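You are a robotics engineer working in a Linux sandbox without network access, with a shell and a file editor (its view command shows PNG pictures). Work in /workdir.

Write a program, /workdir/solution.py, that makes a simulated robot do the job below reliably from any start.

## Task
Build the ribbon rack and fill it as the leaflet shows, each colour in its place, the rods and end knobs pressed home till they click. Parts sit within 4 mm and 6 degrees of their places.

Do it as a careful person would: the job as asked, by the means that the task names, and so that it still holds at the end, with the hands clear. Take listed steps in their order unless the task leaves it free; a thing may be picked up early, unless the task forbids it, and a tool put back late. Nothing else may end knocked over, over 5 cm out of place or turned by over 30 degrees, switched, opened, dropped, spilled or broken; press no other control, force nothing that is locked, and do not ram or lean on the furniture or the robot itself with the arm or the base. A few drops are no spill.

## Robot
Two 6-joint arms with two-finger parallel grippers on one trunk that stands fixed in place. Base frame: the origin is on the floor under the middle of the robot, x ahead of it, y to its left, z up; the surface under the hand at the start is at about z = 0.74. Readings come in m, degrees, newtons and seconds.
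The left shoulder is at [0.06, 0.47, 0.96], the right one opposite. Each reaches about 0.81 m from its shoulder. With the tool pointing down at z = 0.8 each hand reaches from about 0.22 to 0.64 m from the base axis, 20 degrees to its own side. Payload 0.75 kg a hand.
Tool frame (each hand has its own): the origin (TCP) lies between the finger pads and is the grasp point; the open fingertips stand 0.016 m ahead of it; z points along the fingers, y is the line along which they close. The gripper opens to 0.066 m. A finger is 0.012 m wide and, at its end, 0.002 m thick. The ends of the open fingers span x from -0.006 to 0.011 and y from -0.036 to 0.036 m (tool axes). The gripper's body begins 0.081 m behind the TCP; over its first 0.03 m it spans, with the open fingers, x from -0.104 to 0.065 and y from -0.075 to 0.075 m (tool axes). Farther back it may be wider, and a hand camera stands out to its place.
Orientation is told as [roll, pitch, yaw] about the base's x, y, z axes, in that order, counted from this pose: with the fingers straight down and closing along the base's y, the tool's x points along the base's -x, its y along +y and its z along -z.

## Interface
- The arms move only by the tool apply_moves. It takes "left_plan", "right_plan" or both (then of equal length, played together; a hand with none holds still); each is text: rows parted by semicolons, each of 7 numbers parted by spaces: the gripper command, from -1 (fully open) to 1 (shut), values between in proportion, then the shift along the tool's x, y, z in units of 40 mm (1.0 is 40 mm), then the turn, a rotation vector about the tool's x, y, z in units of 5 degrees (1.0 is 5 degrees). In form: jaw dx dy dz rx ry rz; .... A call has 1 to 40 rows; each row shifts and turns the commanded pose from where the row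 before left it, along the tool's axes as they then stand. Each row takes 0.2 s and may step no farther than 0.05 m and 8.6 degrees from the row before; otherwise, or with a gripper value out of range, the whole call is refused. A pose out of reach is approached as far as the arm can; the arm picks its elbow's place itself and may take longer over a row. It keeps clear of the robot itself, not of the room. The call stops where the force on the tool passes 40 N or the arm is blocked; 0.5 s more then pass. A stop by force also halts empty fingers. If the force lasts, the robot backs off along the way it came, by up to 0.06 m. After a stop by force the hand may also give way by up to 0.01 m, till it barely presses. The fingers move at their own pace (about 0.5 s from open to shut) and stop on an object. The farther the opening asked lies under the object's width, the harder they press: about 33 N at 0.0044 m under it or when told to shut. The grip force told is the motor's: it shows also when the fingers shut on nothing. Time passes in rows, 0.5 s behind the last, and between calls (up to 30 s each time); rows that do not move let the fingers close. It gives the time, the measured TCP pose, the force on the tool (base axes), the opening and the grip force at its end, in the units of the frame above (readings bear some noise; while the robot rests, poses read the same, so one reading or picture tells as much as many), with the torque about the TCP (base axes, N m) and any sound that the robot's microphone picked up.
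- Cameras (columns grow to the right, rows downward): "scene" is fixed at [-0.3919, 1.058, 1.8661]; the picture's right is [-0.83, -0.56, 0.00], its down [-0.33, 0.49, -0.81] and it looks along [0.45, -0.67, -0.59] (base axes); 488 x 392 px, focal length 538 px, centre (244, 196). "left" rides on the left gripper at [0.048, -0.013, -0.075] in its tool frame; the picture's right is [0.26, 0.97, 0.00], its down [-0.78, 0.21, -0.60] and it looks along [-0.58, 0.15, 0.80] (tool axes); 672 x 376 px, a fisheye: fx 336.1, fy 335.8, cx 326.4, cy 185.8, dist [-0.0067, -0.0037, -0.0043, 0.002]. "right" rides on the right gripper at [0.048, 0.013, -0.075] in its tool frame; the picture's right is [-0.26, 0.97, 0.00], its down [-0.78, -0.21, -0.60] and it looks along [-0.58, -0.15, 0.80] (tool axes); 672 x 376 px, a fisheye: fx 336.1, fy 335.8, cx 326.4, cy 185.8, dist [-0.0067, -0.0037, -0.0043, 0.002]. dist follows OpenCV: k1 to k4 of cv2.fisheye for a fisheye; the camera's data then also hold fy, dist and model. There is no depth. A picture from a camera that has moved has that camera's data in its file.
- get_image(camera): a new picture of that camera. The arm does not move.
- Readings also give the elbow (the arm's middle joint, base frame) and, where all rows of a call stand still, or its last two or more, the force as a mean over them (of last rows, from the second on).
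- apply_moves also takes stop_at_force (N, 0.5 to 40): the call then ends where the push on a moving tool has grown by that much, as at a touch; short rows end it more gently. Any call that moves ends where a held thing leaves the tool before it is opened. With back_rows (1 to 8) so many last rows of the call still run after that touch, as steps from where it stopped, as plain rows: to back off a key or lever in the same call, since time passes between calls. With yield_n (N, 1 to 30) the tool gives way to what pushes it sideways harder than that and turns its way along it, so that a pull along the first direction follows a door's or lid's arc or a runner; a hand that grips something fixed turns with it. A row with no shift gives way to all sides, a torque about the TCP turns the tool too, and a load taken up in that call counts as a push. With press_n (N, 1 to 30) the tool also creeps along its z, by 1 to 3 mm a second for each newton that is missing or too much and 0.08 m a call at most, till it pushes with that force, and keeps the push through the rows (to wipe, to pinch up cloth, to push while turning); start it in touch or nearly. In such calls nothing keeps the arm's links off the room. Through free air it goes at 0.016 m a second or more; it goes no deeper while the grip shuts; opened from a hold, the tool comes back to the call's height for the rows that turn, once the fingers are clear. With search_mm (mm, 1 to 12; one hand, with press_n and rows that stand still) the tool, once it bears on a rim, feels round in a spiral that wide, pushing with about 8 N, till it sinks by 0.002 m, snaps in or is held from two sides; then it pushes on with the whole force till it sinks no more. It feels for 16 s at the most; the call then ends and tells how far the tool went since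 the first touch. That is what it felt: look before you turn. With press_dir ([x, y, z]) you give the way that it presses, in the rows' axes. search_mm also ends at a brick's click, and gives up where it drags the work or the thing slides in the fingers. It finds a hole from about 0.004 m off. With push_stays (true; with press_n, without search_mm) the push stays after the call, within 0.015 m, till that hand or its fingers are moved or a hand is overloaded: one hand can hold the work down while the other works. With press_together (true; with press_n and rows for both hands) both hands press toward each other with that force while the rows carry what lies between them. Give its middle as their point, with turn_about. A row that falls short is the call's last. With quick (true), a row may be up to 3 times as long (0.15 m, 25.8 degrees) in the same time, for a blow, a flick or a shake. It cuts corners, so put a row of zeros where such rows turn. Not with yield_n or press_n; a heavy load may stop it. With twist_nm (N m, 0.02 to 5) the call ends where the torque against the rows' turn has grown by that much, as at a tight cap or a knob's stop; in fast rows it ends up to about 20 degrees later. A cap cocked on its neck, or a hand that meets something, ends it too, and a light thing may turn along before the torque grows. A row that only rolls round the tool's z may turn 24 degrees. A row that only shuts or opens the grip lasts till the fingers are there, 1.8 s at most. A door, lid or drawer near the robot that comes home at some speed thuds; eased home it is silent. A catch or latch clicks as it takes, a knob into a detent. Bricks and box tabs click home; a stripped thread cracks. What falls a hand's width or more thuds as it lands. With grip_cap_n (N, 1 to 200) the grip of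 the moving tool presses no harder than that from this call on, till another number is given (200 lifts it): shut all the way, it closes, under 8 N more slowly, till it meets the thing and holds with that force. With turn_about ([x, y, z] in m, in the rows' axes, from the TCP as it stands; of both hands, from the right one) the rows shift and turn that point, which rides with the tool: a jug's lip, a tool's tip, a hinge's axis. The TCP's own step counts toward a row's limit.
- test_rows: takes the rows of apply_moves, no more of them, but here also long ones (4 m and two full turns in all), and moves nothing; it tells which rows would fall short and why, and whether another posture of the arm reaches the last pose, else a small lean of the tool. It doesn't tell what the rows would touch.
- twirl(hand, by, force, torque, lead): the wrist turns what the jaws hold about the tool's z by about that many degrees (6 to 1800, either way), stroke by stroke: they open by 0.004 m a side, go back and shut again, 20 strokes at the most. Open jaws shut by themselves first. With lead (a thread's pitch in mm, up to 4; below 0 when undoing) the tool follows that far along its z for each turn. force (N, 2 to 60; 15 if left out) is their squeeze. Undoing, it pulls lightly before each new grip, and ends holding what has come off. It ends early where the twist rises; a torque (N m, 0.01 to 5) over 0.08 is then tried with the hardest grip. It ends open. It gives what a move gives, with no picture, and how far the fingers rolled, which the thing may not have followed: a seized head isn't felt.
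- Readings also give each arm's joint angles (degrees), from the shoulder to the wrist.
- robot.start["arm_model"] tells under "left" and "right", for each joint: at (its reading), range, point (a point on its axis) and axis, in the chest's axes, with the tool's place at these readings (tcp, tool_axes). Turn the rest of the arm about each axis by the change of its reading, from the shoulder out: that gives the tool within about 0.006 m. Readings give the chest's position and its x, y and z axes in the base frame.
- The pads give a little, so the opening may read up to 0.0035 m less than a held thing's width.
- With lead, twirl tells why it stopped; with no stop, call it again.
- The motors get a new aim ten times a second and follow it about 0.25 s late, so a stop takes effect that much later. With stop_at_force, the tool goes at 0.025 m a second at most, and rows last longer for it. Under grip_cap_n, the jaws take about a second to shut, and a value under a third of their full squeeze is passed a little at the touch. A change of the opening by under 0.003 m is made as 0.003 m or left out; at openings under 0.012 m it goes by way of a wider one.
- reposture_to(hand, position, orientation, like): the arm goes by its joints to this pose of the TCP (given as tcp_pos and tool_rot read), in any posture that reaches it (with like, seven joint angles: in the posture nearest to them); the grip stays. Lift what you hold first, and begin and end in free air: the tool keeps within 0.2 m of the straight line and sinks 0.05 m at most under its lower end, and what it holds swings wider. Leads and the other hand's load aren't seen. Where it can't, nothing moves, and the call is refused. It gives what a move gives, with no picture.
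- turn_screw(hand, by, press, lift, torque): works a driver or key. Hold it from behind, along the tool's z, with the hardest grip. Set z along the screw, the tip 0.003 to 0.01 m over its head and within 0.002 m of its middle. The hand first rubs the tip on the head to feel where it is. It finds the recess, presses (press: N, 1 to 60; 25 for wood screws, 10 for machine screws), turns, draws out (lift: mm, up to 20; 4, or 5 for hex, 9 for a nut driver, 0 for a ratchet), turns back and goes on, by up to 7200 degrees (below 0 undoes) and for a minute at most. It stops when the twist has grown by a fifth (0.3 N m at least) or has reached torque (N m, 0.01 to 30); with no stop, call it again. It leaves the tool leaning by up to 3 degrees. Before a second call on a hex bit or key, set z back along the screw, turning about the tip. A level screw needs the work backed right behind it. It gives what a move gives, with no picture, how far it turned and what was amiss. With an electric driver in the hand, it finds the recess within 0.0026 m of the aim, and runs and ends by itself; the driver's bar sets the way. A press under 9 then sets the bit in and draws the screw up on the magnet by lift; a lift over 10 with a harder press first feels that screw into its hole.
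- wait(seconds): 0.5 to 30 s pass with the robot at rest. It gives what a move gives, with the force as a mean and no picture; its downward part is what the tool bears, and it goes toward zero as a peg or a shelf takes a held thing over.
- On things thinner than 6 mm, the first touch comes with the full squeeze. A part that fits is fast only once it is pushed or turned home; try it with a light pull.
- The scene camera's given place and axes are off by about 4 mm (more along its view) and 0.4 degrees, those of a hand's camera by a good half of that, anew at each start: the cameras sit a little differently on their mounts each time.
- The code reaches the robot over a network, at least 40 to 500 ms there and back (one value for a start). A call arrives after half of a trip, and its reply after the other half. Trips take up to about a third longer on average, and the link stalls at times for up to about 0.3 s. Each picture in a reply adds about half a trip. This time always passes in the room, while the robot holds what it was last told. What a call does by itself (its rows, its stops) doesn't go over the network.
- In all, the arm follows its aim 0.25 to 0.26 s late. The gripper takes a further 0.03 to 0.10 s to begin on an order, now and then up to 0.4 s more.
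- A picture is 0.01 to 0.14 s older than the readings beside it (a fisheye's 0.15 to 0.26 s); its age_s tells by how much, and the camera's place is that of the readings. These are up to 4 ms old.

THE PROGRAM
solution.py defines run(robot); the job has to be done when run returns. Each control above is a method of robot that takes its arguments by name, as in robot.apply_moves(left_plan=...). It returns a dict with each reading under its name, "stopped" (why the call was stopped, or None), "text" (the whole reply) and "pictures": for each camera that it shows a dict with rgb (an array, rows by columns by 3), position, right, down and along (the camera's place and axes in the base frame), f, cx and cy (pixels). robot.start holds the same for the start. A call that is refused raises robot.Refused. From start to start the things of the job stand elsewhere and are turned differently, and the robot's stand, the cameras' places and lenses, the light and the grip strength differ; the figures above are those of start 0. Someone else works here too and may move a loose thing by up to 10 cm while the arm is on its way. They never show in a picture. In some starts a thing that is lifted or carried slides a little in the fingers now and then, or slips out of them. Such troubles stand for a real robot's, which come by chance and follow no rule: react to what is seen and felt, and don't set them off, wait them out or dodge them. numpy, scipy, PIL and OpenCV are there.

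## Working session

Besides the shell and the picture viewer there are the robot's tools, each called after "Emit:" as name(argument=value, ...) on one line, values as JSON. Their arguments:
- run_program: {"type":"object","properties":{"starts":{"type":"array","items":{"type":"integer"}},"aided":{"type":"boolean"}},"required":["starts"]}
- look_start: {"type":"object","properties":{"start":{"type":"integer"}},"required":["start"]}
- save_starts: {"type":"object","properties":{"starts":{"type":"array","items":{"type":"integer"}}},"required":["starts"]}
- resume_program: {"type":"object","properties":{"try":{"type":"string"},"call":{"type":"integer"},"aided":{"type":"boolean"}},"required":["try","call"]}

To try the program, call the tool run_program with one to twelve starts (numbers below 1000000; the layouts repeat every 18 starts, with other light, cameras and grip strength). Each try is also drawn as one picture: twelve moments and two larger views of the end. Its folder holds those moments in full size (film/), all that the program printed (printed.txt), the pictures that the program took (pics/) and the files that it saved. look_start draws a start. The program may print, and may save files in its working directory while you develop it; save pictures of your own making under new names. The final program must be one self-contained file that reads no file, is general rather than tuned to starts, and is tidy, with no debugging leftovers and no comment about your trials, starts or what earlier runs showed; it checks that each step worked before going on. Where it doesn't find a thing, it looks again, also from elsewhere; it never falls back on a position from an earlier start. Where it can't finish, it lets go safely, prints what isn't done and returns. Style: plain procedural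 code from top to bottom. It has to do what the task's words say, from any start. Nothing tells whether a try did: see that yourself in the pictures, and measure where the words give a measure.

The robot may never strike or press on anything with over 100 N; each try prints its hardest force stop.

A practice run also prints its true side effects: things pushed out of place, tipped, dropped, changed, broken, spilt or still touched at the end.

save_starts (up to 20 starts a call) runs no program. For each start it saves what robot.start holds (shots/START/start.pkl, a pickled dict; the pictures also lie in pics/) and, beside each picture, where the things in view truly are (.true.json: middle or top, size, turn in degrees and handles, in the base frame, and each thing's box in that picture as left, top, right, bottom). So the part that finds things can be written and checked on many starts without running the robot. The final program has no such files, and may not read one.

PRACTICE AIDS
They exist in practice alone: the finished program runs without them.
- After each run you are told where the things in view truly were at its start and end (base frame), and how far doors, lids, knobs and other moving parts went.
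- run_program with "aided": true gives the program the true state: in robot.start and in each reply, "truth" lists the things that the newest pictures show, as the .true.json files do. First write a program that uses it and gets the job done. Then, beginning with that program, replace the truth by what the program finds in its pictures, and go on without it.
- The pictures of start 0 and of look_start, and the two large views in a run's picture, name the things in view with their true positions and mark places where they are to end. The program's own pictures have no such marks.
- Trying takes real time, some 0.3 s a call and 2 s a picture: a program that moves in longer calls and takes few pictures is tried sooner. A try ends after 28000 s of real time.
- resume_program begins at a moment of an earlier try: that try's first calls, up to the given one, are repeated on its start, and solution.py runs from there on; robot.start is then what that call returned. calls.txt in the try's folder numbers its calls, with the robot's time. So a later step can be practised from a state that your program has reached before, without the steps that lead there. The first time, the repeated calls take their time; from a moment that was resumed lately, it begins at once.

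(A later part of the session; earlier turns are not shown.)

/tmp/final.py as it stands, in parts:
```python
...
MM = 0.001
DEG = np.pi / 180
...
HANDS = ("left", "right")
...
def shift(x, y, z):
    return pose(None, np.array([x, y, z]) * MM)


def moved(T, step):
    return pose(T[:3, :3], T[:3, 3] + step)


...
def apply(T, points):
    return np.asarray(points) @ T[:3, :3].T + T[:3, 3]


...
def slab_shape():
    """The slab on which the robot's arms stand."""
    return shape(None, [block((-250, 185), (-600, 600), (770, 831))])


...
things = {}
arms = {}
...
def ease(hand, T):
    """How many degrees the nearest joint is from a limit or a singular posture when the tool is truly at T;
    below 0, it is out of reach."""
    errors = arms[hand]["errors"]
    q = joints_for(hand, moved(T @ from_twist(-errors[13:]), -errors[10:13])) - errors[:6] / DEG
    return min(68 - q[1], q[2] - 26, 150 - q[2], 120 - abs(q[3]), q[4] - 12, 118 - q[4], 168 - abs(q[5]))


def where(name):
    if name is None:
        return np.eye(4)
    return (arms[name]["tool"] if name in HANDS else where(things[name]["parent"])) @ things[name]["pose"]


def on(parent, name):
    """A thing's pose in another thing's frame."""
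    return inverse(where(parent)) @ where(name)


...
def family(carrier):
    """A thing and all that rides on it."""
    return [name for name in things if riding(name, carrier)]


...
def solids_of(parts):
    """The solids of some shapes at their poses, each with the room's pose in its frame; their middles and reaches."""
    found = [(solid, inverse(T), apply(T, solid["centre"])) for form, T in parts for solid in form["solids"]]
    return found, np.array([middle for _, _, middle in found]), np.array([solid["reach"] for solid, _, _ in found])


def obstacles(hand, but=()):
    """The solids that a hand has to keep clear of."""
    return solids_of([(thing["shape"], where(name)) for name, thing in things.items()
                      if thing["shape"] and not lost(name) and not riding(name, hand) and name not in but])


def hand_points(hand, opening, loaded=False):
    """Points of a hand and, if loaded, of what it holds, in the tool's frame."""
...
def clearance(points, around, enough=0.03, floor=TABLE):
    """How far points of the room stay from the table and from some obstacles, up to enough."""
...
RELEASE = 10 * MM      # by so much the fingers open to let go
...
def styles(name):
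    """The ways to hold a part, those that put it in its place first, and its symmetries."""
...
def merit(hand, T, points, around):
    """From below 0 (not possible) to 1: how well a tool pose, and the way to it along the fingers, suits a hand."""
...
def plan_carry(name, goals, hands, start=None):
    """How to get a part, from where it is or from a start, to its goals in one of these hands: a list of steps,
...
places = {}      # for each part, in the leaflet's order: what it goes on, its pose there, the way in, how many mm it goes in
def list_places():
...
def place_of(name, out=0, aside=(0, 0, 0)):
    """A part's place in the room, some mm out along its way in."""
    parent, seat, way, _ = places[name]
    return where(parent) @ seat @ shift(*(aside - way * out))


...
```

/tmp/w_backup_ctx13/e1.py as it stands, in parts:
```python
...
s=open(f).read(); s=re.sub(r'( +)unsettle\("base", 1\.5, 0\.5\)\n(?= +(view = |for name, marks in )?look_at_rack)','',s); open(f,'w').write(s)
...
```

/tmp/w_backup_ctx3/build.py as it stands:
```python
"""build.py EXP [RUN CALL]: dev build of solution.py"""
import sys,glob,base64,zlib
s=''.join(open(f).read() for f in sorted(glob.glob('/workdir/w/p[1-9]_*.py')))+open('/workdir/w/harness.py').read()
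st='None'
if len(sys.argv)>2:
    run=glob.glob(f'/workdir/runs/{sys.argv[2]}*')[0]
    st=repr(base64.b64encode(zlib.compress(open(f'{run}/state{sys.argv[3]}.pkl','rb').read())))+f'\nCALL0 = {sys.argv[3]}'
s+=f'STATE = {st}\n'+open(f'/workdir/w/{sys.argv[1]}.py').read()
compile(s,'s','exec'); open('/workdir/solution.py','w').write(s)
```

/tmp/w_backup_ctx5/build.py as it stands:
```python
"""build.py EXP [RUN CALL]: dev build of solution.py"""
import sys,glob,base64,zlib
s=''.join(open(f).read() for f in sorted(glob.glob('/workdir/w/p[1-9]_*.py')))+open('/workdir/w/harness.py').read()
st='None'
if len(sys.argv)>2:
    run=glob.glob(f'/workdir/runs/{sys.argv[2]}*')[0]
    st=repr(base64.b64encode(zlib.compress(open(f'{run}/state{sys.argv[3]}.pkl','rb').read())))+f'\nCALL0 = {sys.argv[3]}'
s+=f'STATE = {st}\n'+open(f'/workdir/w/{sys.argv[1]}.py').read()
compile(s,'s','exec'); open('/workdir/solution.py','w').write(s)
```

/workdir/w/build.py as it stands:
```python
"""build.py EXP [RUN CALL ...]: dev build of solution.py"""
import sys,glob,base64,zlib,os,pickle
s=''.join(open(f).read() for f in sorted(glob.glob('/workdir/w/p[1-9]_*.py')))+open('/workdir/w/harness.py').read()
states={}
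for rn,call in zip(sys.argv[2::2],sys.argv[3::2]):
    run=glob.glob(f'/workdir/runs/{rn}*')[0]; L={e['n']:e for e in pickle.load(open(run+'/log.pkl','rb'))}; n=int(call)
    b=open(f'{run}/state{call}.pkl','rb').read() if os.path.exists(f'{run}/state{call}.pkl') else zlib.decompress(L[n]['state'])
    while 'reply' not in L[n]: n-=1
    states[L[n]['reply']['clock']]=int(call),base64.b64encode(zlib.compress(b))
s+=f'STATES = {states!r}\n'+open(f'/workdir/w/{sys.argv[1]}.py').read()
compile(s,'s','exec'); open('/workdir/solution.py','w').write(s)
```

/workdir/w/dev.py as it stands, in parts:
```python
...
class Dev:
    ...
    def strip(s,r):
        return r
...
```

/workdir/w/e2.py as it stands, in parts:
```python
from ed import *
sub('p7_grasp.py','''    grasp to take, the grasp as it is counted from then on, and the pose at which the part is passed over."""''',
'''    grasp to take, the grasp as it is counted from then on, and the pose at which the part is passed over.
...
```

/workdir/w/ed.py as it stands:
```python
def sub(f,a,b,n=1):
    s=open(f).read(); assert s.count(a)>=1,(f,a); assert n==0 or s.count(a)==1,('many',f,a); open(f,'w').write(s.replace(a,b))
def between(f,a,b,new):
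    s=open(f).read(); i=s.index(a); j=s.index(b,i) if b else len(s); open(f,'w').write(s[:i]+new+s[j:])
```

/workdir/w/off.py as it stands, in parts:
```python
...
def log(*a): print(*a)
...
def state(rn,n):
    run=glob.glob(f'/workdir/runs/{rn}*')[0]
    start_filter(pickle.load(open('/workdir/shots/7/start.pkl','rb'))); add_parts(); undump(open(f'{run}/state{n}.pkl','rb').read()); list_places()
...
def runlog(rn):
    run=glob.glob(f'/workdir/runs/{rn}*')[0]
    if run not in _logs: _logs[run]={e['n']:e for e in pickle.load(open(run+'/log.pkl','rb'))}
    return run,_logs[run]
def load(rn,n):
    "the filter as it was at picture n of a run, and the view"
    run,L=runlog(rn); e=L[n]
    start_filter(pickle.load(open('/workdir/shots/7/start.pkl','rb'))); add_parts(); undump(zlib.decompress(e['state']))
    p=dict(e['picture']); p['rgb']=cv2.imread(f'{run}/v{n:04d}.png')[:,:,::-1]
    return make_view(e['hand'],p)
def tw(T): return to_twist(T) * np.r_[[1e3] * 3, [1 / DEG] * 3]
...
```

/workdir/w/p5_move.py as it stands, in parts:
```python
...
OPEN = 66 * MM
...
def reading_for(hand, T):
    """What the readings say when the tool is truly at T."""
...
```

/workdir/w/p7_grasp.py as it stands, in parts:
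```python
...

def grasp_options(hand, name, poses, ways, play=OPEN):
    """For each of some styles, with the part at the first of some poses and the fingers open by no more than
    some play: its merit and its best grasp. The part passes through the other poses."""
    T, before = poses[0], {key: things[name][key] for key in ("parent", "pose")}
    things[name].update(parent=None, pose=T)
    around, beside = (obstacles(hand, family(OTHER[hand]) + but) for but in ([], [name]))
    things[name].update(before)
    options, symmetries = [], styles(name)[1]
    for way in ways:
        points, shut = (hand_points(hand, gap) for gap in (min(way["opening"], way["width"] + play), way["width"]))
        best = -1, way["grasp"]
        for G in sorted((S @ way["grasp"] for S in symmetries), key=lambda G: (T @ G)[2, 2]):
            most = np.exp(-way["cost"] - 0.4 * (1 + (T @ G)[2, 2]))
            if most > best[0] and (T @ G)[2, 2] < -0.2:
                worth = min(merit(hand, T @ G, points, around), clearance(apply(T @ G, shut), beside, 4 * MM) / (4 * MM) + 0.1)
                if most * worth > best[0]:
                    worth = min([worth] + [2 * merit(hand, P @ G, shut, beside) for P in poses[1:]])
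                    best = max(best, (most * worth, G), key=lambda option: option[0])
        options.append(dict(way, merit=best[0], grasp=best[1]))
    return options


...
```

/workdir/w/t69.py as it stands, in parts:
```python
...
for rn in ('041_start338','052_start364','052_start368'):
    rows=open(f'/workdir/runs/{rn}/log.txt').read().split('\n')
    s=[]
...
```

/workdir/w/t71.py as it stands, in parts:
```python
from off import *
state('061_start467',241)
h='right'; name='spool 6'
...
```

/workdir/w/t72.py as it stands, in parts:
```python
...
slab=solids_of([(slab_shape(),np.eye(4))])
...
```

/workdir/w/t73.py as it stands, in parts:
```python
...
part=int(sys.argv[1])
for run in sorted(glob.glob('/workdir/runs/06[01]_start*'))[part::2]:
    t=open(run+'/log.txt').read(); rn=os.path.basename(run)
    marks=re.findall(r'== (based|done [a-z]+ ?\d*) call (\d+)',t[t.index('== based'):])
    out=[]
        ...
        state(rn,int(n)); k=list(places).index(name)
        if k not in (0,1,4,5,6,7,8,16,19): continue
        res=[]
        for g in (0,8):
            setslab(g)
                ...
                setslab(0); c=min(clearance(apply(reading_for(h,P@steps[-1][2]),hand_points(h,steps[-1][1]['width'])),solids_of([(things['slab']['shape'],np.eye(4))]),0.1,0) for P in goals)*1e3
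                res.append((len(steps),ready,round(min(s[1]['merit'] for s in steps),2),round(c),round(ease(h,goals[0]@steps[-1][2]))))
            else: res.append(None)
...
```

View /workdir/runs/062_start467/film.png

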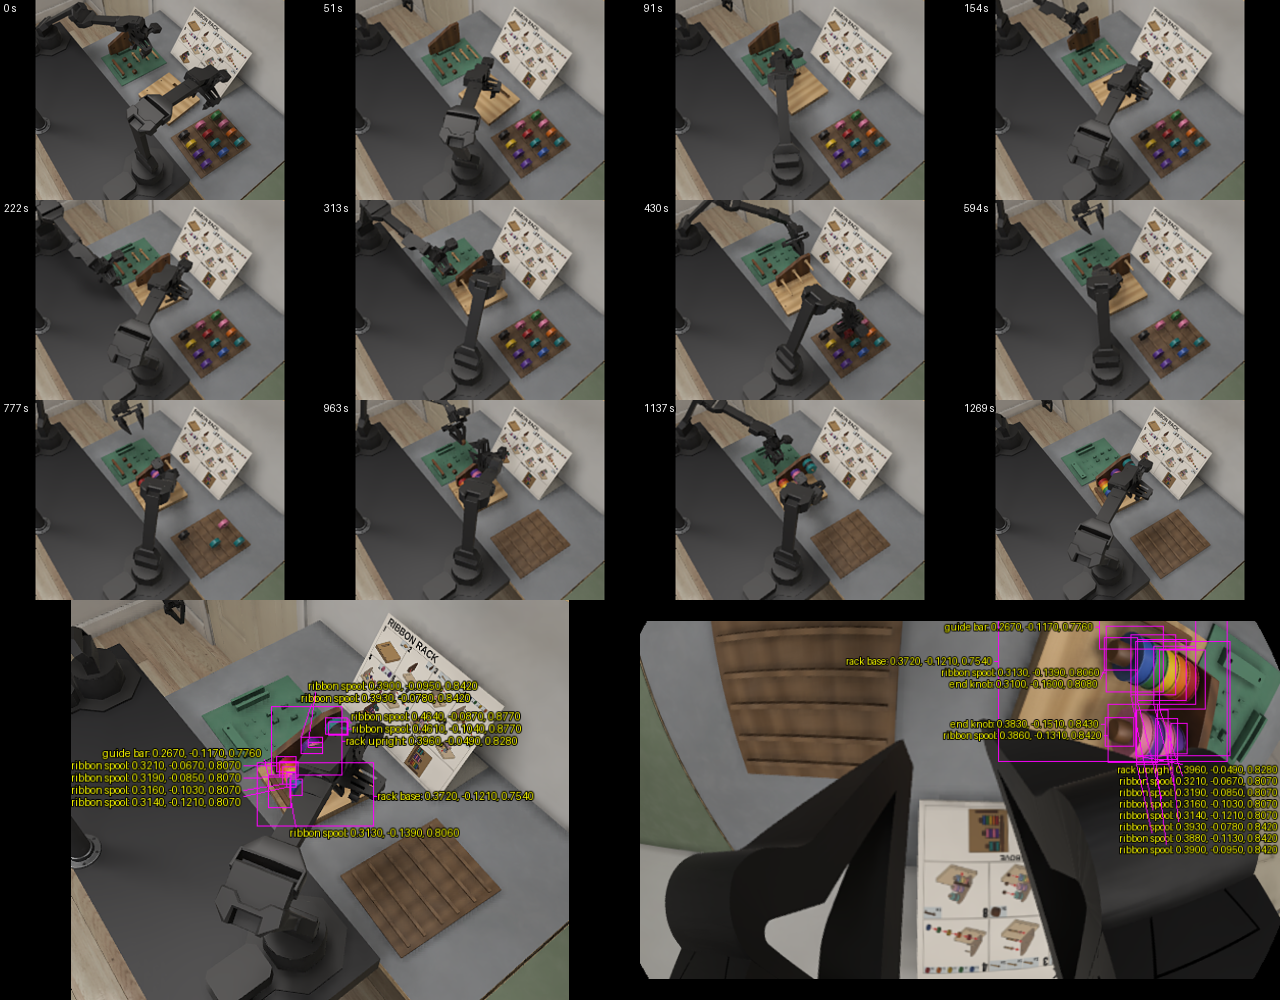

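```bash
cd /workdir/w; cat > t74.py <<'E'
from off import *
run,L=runlog('062_start467')
n=max(k for k in L if 'state' in L[k] and k<259); print(n)
load('062_start467',n); list_places(); name='spool 6'; h='right'
goals=[place_of(name),place_of(name,places[name][3]+35)]
print(tw(on(name,h)),arms[h]['gap'],tw(where('base')))
T=goals[0]; G0=on(name,h); before={k:things[name][k] for k in('parent','pose')}
things[name].update(parent=None,pose=T)
for sh in (0,5,10):
    things['slab']['pose']=shift(sh,0,sh)
    around,beside=(obstacles(h,family('left')+b) for b in([],[name]))
    pts,shut=(hand_points(h,g) for g in (min(OPEN,arms[h]['gap']+RELEASE),arms[h]['gap']))
    for S in styles(name)[1]:
        G=S@G0
        if (T@G)[2,2]<-0.5 and ease(h,T@G)>0:
            print(sh,'roll %.0f'%(np.arcsin((T@G)[0,2])/DEG),'ease %.0f %.0f'%(ease(h,T@G),ease(h,goals[1]@G)),'m %.2f'%merit(h,T@G,pts,around),'m2 %.2f'%merit(h,goals[1]@G,shut,beside),'beside %.1f'%(clearance(apply(T@G,shut),beside,0.02)/MM))
E
python3 t74.py
```

```text
257
[  -1.24    3.1     1.48 -103.9    95.98  -25.72] 0.0542 [ 378.05 -138.03  768.16   -0.02   -0.03   -5.95]
0 roll 40 ease 26 12 m 0.40 m2 0.10 beside 4.5
0 roll 31 ease 21 10 m 0.01 m2 0.57 beside 4.1
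0 roll 21 ease 20 6 m -0.13 m2 0.44 beside 2.1
0 roll 11 ease 23 10 m -0.47 m2 0.58 beside -1.6
0 roll 1 ease 30 19 m -1.00 m2 0.80 beside -4.3
0 roll -8 ease 34 30 m -1.00 m2 0.99 beside -6.5
0 roll -18 ease 30 36 m -1.00 m2 1.00 beside -6.4
0 roll -28 ease 25 40 m -0.92 m2 1.00 beside -6.5
0 roll -37 ease 20 34 m -0.82 m2 1.00 beside -8.7
0 roll -46 ease 14 29 m -0.69 m2 0.42 beside -8.6
0 roll 50 ease 33 11 m -0.52 m2 -0.61 beside -1.6
0 roll 46 ease 15 28 m -0.17 m2 -0.97 beside -0.5
0 roll 37 ease 5 18 m -0.10 m2 0.21 beside -0.5
0 roll 9 ease 2 3 m -0.26 m2 0.32 beside -7.5
0 roll -1 ease 11 16 m -0.60 m2 0.72 beside -7.9
0 roll -11 ease 18 26 m -0.77 m2 0.93 beside -8.0
0 roll -21 ease 17 34 m -0.75 m2 1.00 beside -8.7
0 roll -30 ease 12 32 m -0.62 m2 0.83 beside -8.8
0 roll -40 ease 5 27 m -1.00 m2 -0.07 beside -8.8
5 roll 40 ease 26 12 m 0.36 m2 -0.16 beside 4.5
5 roll 31 ease 21 10 m 0.01 m2 0.33 beside 4.1
5 roll 21 ease 20 6 m -0.13 m2 0.44 beside 2.1
5 roll 11 ease 23 10 m -0.47 m2 0.58 beside -1.6
5 roll 1 ease 30 19 m -1.00 m2 0.80 beside -4.3
5 roll -8 ease 34 30 m -1.00 m2 0.99 beside -6.5
5 roll -18 ease 30 36 m -1.00 m2 1.00 beside -6.4
5 roll -28 ease 25 40 m -0.92 m2 1.00 beside -6.5
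5 roll -37 ease 20 34 m -0.82 m2 1.00 beside -8.7
5 roll -46 ease 14 29 m -0.69 m2 0.42 beside -8.6
5 roll 50 ease 33 11 m -1.00 m2 -0.61 beside -6.6
5 roll 46 ease 15 28 m -0.70 m2 -0.97 beside -3.7
5 roll 37 ease 5 18 m -0.10 m2 -0.12 beside -0.5
5 roll 9 ease 2 3 m -0.26 m2 0.32 beside -7.5
5 roll -1 ease 11 16 m -0.60 m2 0.72 beside -7.9
5 roll -11 ease 18 26 m -0.77 m2 0.93 beside -8.0
5 roll -21 ease 17 34 m -0.75 m2 1.00 beside -8.7
5 roll -30 ease 12 32 m -0.62 m2 0.83 beside -8.8
5 roll -40 ease 5 27 m -1.00 m2 -0.07 beside -8.8
10 roll 40 ease 26 12 m -0.02 m2 -0.64 beside 3.7
10 roll 31 ease 21 10 m 0.01 m2 0.09 beside 4.1
10 roll 21 ease 20 6 m -0.13 m2 0.44 beside 2.1
10 roll 11 ease 23 10 m -0.47 m2 0.58 beside -1.6
10 roll 1 ease 30 19 m -1.00 m2 0.80 beside -4.3
10 roll -8 ease 34 30 m -1.00 m2 0.99 beside -6.5
10 roll -18 ease 30 36 m -1.00 m2 1.00 beside -6.4
10 roll -28 ease 25 40 m -0.92 m2 1.00 beside -6.5
10 roll -37 ease 20 34 m -0.82 m2 1.00 beside -8.7
10 roll -46 ease 14 29 m -0.69 m2 0.42 beside -8.6
10 roll 50 ease 33 11 m -1.00 m2 -0.61 beside -11.6
10 roll 46 ease 15 28 m -0.70 m2 -0.97 beside -8.7
10 roll 37 ease 5 18 m -0.10 m2 -0.65 beside -0.5
10 roll 9 ease 2 3 m -0.26 m2 0.32 beside -7.5
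10 roll -1 ease 11 16 m -0.60 m2 0.72 beside -7.9
10 roll -11 ease 18 26 m -0.77 m2 0.93 beside -8.0
10 roll -21 ease 17 34 m -0.75 m2 1.00 beside -8.7
10 roll -30 ease 12 32 m -0.62 m2 0.83 beside -8.8
10 roll -40 ease 5 27 m -1.00 m2 -0.07 beside -8.8
```

```bash
cd /workdir/w; cp ../bak/ctx16/p5_move.py p5_move.py; sed -e 's/for g in (0,8)/for g in (0,3,5)/' -e 's/if res\[0\]!=res\[1\]: out.append(f.{k}:{name} {res\[0\]}->{res\[1\]}.)/if len(set(res))>1: out.append(f"{k}:{name} {res}")/' -e 's/round(min(s\[1\]\[.merit.\] for s in steps),2)/round(float(min(s[1]["merit"] for s in steps)),2)/' -e 's/round(ease(h,goals\[0\]@steps\[-1\]\[2\]))/round(min(ease(h,P@steps[-1][2]) for P in goals)),round(np.arcsin((goals[0]@steps[-1][2])[0,2])\/DEG)/' -e 's/(0,1,4,5,6,7,8,16,19)/(4,5,6,7,19)/' -e "s#06\[01\]_start\*#06[01]_start*')+glob.glob('/workdir/runs/041_start*#" t73.py > t75.py; (timeout 560 python3 t75.py 0 > /tmp/a0.txt 2>&1 &) ; timeout 560 python3 t75.py 1 > /tmp/a1.txt 2>&1; sleep 8; cat /tmp/a0.txt /tmp/a1.txt | sed 's/True, //g'
```

```text
041_start336 12 4:spool 6 [(1, 0.87, 13, 13, 39), (1, 0.87, 13, 13, 39), (1, 0.87, 26, 3, 30)]
041_start338 14 
041_start340 16 4:spool 6 [(1, 0.94, 7, 16, 32), (1, 0.87, 39, 10, 5), (1, 0.87, 39, 10, 5)]
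041_start342 0 4:spool 6 [(1, 0.87, 12, 16, 40), (1, 0.87, 25, 5, 31), (1, 0.87, 25, 5, 31)] | 19:bar [(1, 0.52, 29, 7, 4), (1, 0.5, 29, 7, 4), (1, 0.42, 29, 7, 4)]
041_start344 2 4:spool 6 [(1, 0.87, 4, 19, 41), (1, 0.87, 4, 19, 41), (1, 0.87, 12, 9, 32)] | 19:bar [(2, 0.47, 34, 21, 3), (2, 0.42, 34, 21, 3), (2, 0.38, 34, 21, 3)]
041_start346 4 
060_start446 14 
060_start450 0 4:spool 6 [(1, 0.87, 10, 17, 40), (1, 0.87, 20, 5, 31), (1, 0.87, 20, 5, 31)]
060_start453 3 6:spool 2 [(1, 0.76, 10, 14, 33), (1, 0.76, 33, 7, 15), (1, 0.76, 33, 7, 15)]
060_start455 5 
060_start458 8 4:spool 6 [(1, 0.87, 13, 17, 41), (1, 0.87, 13, 17, 41), (1, 0.87, 25, 7, 32)]
041_start337 13 5:spool 11 [(1, 0.68, 24, 11, 50), (1, 0.68, 74, 11, 13), (1, 0.68, 74, 11, 13)]
041_start339 15 4:spool 6 [(1, 0.87, 11, 1, 30), (1, 0.87, 41, 3, 11), (1, 0.87, 41, 3, 11)] | 19:bar [(2, 0.25, 14, 10, 3), (2, 0.16, 14, 10, 3), (2, 0.1, 14, 10, 3)]
041_start341 17 
041_start343 1 
041_start345 3 
041_start347 5 19:bar [(2, 0.4, 28, 25, 4), (2, 0.4, 28, 25, 4), (2, 0.33, 28, 25, 4)]
060_start447 15 19:bar [(2, 0.41, 19, 14, -1), (2, 0.41, 19, 14, -1), (2, 0.4, 19, 14, -1)]
060_start452 2 19:bar [(2, 0.24, 34, 21, 2), (2, 0.19, 23, 6, 4), (2, 0.11, 34, 21, 2)]
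060_start454 4 
060_start456 6 4:spool 6 [(1, 0.85, 6, 17, 40), (1, 0.85, 17, 6, 31), (1, 0.85, 17, 6, 31)]
060_start459 9 
```

```bash
cd /workdir/w; pgrep -af t75; for f in p[1-9]_*.py; do cmp $f ../bak/ctx16/$f; done; tail -n 9 /tmp/a0.txt /tmp/a1.txt | sed 's/True, //g'
```

```text
==> /tmp/a0.txt <==
041_start340 16 4:spool 6 [(1, 0.94, 7, 16, 32), (1, 0.87, 39, 10, 5), (1, 0.87, 39, 10, 5)]
041_start342 0 4:spool 6 [(1, 0.87, 12, 16, 40), (1, 0.87, 25, 5, 31), (1, 0.87, 25, 5, 31)] | 19:bar [(1, 0.52, 29, 7, 4), (1, 0.5, 29, 7, 4), (1, 0.42, 29, 7, 4)]
041_start344 2 4:spool 6 [(1, 0.87, 4, 19, 41), (1, 0.87, 4, 19, 41), (1, 0.87, 12, 9, 32)] | 19:bar [(2, 0.47, 34, 21, 3), (2, 0.42, 34, 21, 3), (2, 0.38, 34, 21, 3)]
041_start346 4 
060_start446 14 
060_start450 0 4:spool 6 [(1, 0.87, 10, 17, 40), (1, 0.87, 20, 5, 31), (1, 0.87, 20, 5, 31)]
060_start453 3 6:spool 2 [(1, 0.76, 10, 14, 33), (1, 0.76, 33, 7, 15), (1, 0.76, 33, 7, 15)]
060_start455 5 
060_start458 8 4:spool 6 [(1, 0.87, 13, 17, 41), (1, 0.87, 13, 17, 41), (1, 0.87, 25, 7, 32)]

==> /tmp/a1.txt <==
041_start341 17 
041_start343 1 
041_start345 3 
041_start347 5 19:bar [(2, 0.4, 28, 25, 4), (2, 0.4, 28, 25, 4), (2, 0.33, 28, 25, 4)]
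060_start447 15 19:bar [(2, 0.41, 19, 14, -1), (2, 0.41, 19, 14, -1), (2, 0.4, 19, 14, -1)]
060_start452 2 19:bar [(2, 0.24, 34, 21, 2), (2, 0.19, 23, 6, 4), (2, 0.11, 34, 21, 2)]
060_start454 4 
060_start456 6 4:spool 6 [(1, 0.85, 6, 17, 40), (1, 0.85, 17, 6, 31), (1, 0.85, 17, 6, 31)]
060_start459 9 
```

```bash
cd /workdir/w; cat > t76.py <<'E'
from off import *
import re
part=int(sys.argv[1]); slab=solids_of([(slab_shape(),np.eye(4))])
for rn in ['060_start450','060_start452','060_start453','060_start456','061_start462','060_start447','061_start466','061_start467','061_start485','060_start461'][part::2]:
    t=open(f'/workdir/runs/{rn}/log.txt').read()
    marks=re.findall(r'== (based|done [a-z]+ ?\d*) call (\d+)',t[t.index('== based'):])
    print(rn,int(rn[9:])%18)
    for k,((a,n),(b,_)) in enumerate(zip(marks,marks[1:])):
        if k not in (0,3,4,5,13,16,18,19): continue
        name=b[5:].strip(); state(rn,int(n)); res=[]; B=where('base')
        for g in (0,20):
            things['base']['pose']=moved(B,X*g*MM)
            goals=[place_of(name),place_of(name,places[name][3]+35)]
            steps,ready=plan_carry(name,goals,HANDS if name=='upright' else ['right'])
            h=steps[-1][0]
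            c=min(clearance(apply(reading_for(h,P@steps[-1][2]),hand_points(h,steps[-1][1]['width'])),slab,0.1,0) for P in goals)*1e3
            res.append('%d%s m%.2f slab %3d ease %2d'%(len(steps),'' if ready else '!',min(s[1]['merit'] for s in steps),c,min(ease(h,P@steps[-1][2]) for P in goals)))
        print('  ',k,name.ljust(9),' -> '.join(res),flush=True)
E
(timeout 500 python3 t76.py 0 > /tmp/a0.txt 2>&1 &) ; timeout 500 python3 t76.py 1 > /tmp/a1.txt 2>&1; sleep 20; cat /tmp/a0.txt /tmp/a1.txt
```

```text
060_start450 0
   0 upright   1 m0.66 slab 100 ease 26 -> 1 m0.66 slab 100 ease 23
   3 rod 3     2 m0.64 slab 100 ease 26 -> 2 m0.65 slab 100 ease 26
   4 spool 6   1 m0.87 slab  10 ease 16 -> 1 m0.87 slab  16 ease 14
   5 spool 11  1 m0.84 slab  42 ease  4 -> 1 m0.84 slab  60 ease  5
   13 spool 7   1 m0.87 slab 100 ease 25 -> 1 m0.87 slab 100 ease 22
   16 knob 1    2 m0.65 slab  67 ease 26 -> 2 m0.65 slab  87 ease 28
   18 knob 3    2 m0.52 slab 100 ease 25 -> 2 m0.40 slab 100 ease 25
   19 bar       2 m0.48 slab  39 ease 20 -> 2 m0.50 slab  39 ease 22
060_start453 3
   0 upright   1 m0.58 slab 100 ease 29 -> 1 m0.58 slab 100 ease 27
   3 rod 3     2 m0.66 slab 100 ease 28 -> 2 m0.64 slab 100 ease 26
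   4 spool 6   1 m0.87 slab  16 ease  7 -> 1 m0.87 slab   9 ease 22
   5 spool 11  1 m0.81 slab  18 ease  7 -> 1 m0.81 slab  31 ease  6
   13 spool 7   1 m0.87 slab 100 ease 26 -> 1 m0.87 slab 100 ease 22
   16 knob 1    2 m0.62 slab  62 ease 26 -> 2 m0.63 slab  82 ease 29
   18 knob 3    2 m0.62 slab 100 ease 30 -> 2 m0.61 slab 100 ease 32
   19 bar       2 m0.53 slab  37 ease 23 -> 2 m0.54 slab  37 ease 24
061_start462 12
   0 upright   1 m0.61 slab 100 ease 27 -> 1 m0.61 slab 100 ease 25
   3 rod 3     2 m0.66 slab 100 ease 28 -> 2 m0.62 slab 100 ease 25
   4 spool 6   1 m0.87 slab   7 ease 13 -> 1 m0.87 slab  17 ease 11
   5 spool 11  1 m0.90 slab  32 ease 24 -> 1 m0.90 slab  47 ease 23
   13 spool 7   1 m0.87 slab 100 ease 24 -> 1 m0.87 slab 100 ease 21
   16 knob 1    2 m0.64 slab  66 ease 28 -> 2 m0.64 slab  86 ease 30
   18 knob 3    2 m0.60 slab 100 ease 33 -> 2 m0.60 slab 100 ease 30
   19 bar       2 m0.32 slab  26 ease  8 -> 2 m0.36 slab  26 ease 10
061_start466 16
   0 upright   1 m0.67 slab 100 ease 17 -> 1 m0.67 slab 100 ease 15
   3 rod 3     2 m0.68 slab 100 ease 34 -> 2 m0.68 slab 100 ease 34
   4 spool 6   1 m0.87 slab  41 ease 10 -> 1 m0.93 slab  17 ease  6
   5 spool 11  1 m0.96 slab  35 ease 11 -> 1 m0.92 slab  48 ease  4
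   13 spool 7   1 m0.93 slab 100 ease 30 -> 1 m0.93 slab 100 ease 27
   16 knob 1    2 m0.65 slab  65 ease 22 -> 2 m0.65 slab  65 ease 26
   18 knob 3    2 m0.52 slab 100 ease 25 -> 2 m0.53 slab 100 ease 27
   19 bar       1 m0.27 slab  22 ease 15 -> 1 m0.40 slab  40 ease 16
061_start485 17
   0 upright   1 m0.49 slab 100 ease 18 -> 1 m0.49 slab 100 ease 15
   3 rod 3     2 m0.68 slab 100 ease 33 -> 2 m0.68 slab 100 ease 31
   4 spool 6   1 m0.91 slab  -1 ease 11 -> 1 m0.91 slab  11 ease 13
   5 spool 11  1 m0.92 slab  26 ease 21 -> 1 m0.92 slab  39 ease 21
   13 spool 7   1 m0.92 slab 100 ease 26 -> 1 m0.87 slab 100 ease 27
   16 knob 1    2 m0.64 slab  58 ease 26 -> 2 m0.64 slab  78 ease 28
   18 knob 3    2 m0.63 slab 100 ease 38 -> 2 m0.63 slab 100 ease 36
   19 bar       1 m0.65 slab  33 ease 15 -> 1 m0.65 slab  33 ease 16
060_start452 2
   0 upright   1 m0.61 slab 100 ease 26 -> 1 m0.61 slab 100 ease 23
   3 rod 3     2 m0.62 slab 100 ease 24 -> 2 m0.63 slab 100 ease 25
   4 spool 6   1 m0.87 slab   6 ease 16 -> 1 m0.87 slab   3 ease  8
   5 spool 11  1 m0.79 slab  40 ease  4 -> 1 m0.79 slab  58 ease  5
   13 spool 7   1 m0.87 slab 100 ease 23 -> 1 m0.87 slab 100 ease 20
   16 knob 1    2 m0.70 slab  59 ease 25 -> 2 m0.70 slab  79 ease 29
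   18 knob 3    2 m0.63 slab 100 ease 30 -> 2 m0.63 slab 100 ease 31
   19 bar       2 m0.24 slab  34 ease 21 -> 2 m0.24 slab  34 ease 22
060_start456 6
   0 upright   1 m0.58 slab 100 ease 28 -> 1 m0.58 slab 100 ease 26
   3 rod 3     2 m0.64 slab 100 ease 26 -> 2 m0.64 slab 100 ease 26
   4 spool 6   1 m0.85 slab   6 ease 16 -> 1 m0.85 slab  14 ease 15
   5 spool 11  1 m0.79 slab  16 ease  6 -> 1 m0.79 slab  30 ease  5
   13 spool 7   1 m0.87 slab 100 ease 24 -> 1 m0.87 slab 100 ease 20
   16 knob 1    2 m0.64 slab  62 ease 27 -> 2 m0.64 slab  81 ease 29
   18 knob 3    2 m0.65 slab 100 ease 32 -> 2 m0.65 slab 100 ease 30
   19 bar       2 m0.45 slab  36 ease 22 -> 2 m0.32 slab  25 ease  9
060_start447 15
   0 upright   1 m0.76 slab 100 ease 16 -> 1 m0.76 slab 100 ease 13
   3 rod 3     2 m0.68 slab 100 ease 31 -> 2 m0.67 slab 100 ease 28
   4 spool 6   1 m0.96 slab  10 ease  9 -> 1 m0.90 slab   7 ease 17
   5 spool 11  1 m0.84 slab  49 ease  6 -> 1 m0.84 slab  66 ease  8
   13 spool 7   1 m0.87 slab 100 ease 30 -> 1 m0.87 slab 100 ease 29
   16 knob 1    2 m0.65 slab  81 ease 32 -> 2 m0.65 slab 100 ease 34
   18 knob 3    2 m0.55 slab 100 ease 29 -> 2 m0.54 slab 100 ease 30
   19 bar       2 m0.41 slab  19 ease 14 -> 2 m0.45 slab  39 ease 17
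061_start467 17
   0 upright   1 m0.49 slab 100 ease 19 -> 1 m0.49 slab 100 ease 17
   3 rod 3     2 m0.68 slab 100 ease 34 -> 2 m0.68 slab 100 ease 31
   4 spool 6   1 m0.91 slab  -4 ease 12 -> 1 m0.91 slab   5 ease 13
   5 spool 11  1 m0.92 slab   8 ease 22 -> 1 m0.92 slab  46 ease  6
   13 spool 7   1 m0.92 slab 100 ease 27 -> 1 m0.87 slab 100 ease 26
   16 knob 1    2 m0.64 slab  58 ease 25 -> 2 m0.64 slab  68 ease 27
   18 knob 3    2 m0.61 slab 100 ease 34 -> 2 m0.60 slab 100 ease 37
   19 bar       1 m0.66 slab  32 ease 14 -> 1 m0.66 slab  33 ease 15
060_start461 11
   0 upright   1 m0.67 slab 100 ease 25 -> 1 m0.67 slab 100 ease 23
   3 rod 3     2 m0.64 slab 100 ease 26 -> 2 m0.62 slab 100 ease 25
   4 spool 6   1 m0.87 slab  17 ease 11 -> 1 m0.87 slab  27 ease  9
   5 spool 11  1 m0.71 slab  16 ease 11 -> 1 m0.71 slab  28 ease 10
   13 spool 7   1 m0.87 slab 100 ease 21 -> 1 m0.87 slab 100 ease 17
   16 knob 1    2 m0.65 slab  79 ease 32 -> 2 m0.55 slab 100 ease 24
   18 knob 3    2 m0.62 slab 100 ease 31 -> 2 m0.62 slab 100 ease 30
   19 bar       2 m0.37 slab  27 ease 11 -> 2 m0.40 slab  38 ease 13
```

```bash
cd /workdir/w; cat > /tmp/e.py <<'E'
from ed import *
sub('p7_grasp.py','''def grasp_options(''','''def off_slab(hand, T, points):
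    """How far the robot, which goes by its readings, takes a hand at a true pose to be from its own slab."""
    return clearance(apply(reading_for(hand, T), points), solids_of([(things["slab"]["shape"], where("slab"))]))


def grasp_options(''')
sub('p7_grasp.py','''                    worth = min([worth] + [2 * merit(hand, P @ G, shut, beside) for P in poses[1:]])
''','''                    for P in poses[1:]:
                        worth = min(worth, 2 * merit(hand, P @ G, shut, beside), off_slab(hand, P @ G, shut) / (6 * MM))
''')
sub('p7_grasp.py','''where("slab"))]))''','''where("slab"))]), floor=0)''')
E
PYTHONPATH=. python3 /tmp/e.py; cat > t77.py <<'E'
from off import *
import re
part=int(sys.argv[1]); real=off_slab
for run in (sorted(glob.glob('/workdir/runs/06[01]_start*'))[::-1]+sorted(glob.glob('/workdir/runs/041_start*')))[part::2]:
    t=open(run+'/log.txt').read(); rn=os.path.basename(run)
    marks=re.findall(r'== (based|done [a-z]+ ?\d*) call (\d+)',t[t.index('== based'):]); out=[]
    for k,((a,n),(b,_)) in enumerate(zip(marks,marks[1:])):
        if k not in (1,4,5,6,7,8,16,19): continue
        name=b[5:].strip(); state(rn,int(n)); res=[]
        goals=[place_of(name),place_of(name,places[name][3]+35)]
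        low=[1]
        def spy(*a):
            low.append(real(*a)); return low[-1]
        for off_slab in (spy,lambda *a:1):
            t0=time.time(); steps,ready=plan_carry(name,goals,['right']); h=steps[-1][0]
            c=min(real(h,P@steps[-1][2],hand_points(h,steps[-1][1]['width'])) for P in goals)*1e3
            res.append('%d%s m%.2f slab %3d ease %2d'%(len(steps),'' if ready else '!',min(s[1]['merit'] for s in steps),c,min(ease(h,P@steps[-1][2]) for P in goals)))
            if min(low)>0.006: break
        if len(set(res))>1: out.append(f'{k}:{name} {res[1]} -> {res[0]}')
    print(rn,int(rn[9:])%18,' | '.join(out),flush=True)
E
(timeout 540 python3 t77.py 0 > /tmp/a0.txt 2>&1 &) ; timeout 540 python3 t77.py 1 > /tmp/a1.txt 2>&1; sleep 15; cat /tmp/a0.txt /tmp/a1.txt
```

```text
061_start493 7 
061_start485 17 
061_start481 13 
061_start475 7 
061_start467 17 
061_start463 13 
060_start461 11 
060_start459 9 
060_start456 6 
060_start454 4 
060_start452 2 
060_start447 15 
041_start336 12 
041_start338 14 
041_start340 16 
041_start342 0 
041_start344 2 
041_start346 4 
061_start487 1 
061_start484 16 
061_start480 12 
061_start469 1 
061_start466 16 
061_start462 12 
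060_start460 10 
060_start458 8 
060_start455 5 
060_start453 3 
060_start450 0 
060_start446 14 
041_start337 13 
041_start339 15 
041_start341 17 
041_start343 1 
041_start345 3 
041_start347 5 
```

```bash
cd /workdir/w; sed -i -e 's/^import re$/import re,off/' -e 's/for off_slab in (spy/for off.off_slab in (spy/' t77.py; (timeout 540 python3 t77.py 0 > /tmp/a0.txt 2>&1 &) ; timeout 540 python3 t77.py 1 > /tmp/a1.txt 2>&1; sleep 25; cat /tmp/a0.txt /tmp/a1.txt | grep -- '->'; cat /tmp/a0.txt /tmp/a1.txt | wc -l
```

```text
061_start485 17 4:spool 6 1 m0.91 slab  -1 ease 11 -> 1 m0.87 slab  30 ease  1
061_start467 17 4:spool 6 1 m0.91 slab  -4 ease 12 -> 1 m0.91 slab   7 ease  9
30
```

```bash
cd /workdir/w; grep -n -A12 "^def ease" p*.py; grep -c "out of reach" ../runs/0[456]*/log.txt | grep -v ":0"; grep -h "out of reach" ../runs/0[456]*/log.txt | sed -e 's/.*(row [0-9]*: //' -e 's/; short.*//' | sort | uniq -c
```

```text
p3_filter.py:68:def ease(hand, T):
p3_filter.py-69-    """How many degrees the nearest joint is from a limit or a singular posture when the tool is truly at T;
p3_filter.py-70-    below 0, it is out of reach."""
p3_filter.py-71-    errors = arms[hand]["errors"]
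p3_filter.py-72-    q = joints_for(hand, moved(T @ from_twist(-errors[13:]), -errors[10:13])) - errors[:6] / DEG
p3_filter.py-73-    return min(68 - q[1], q[2] - 26, 150 - q[2], 120 - abs(q[3]), q[4] - 12, 118 - q[4], 168 - abs(q[5]))
p3_filter.py-74-
p3_filter.py-75-
p3_filter.py-76-def where(name):
p3_filter.py-77-    if name is None:
p3_filter.py-78-        return np.eye(4)
p3_filter.py-79-    return (arms[name]["tool"] if name in HANDS else where(things[name]["parent"])) @ things[name]["pose"]
p3_filter.py-80-
../runs/041_start337/log.txt:1
../runs/061_start467/log.txt:10
../runs/062_start467/log.txt:5
      1 joint 2 at its end (1 is at the shoulder)
     15 the arm would meet the robot's body
```

```bash
cd /workdir/w; cat full.py; python3 final.py /tmp/final.py; python3 build.py full
```

```text
def main():
    job()
unused: ['run'] twice: []
2492 lines; longest 128 over 130: 0
```

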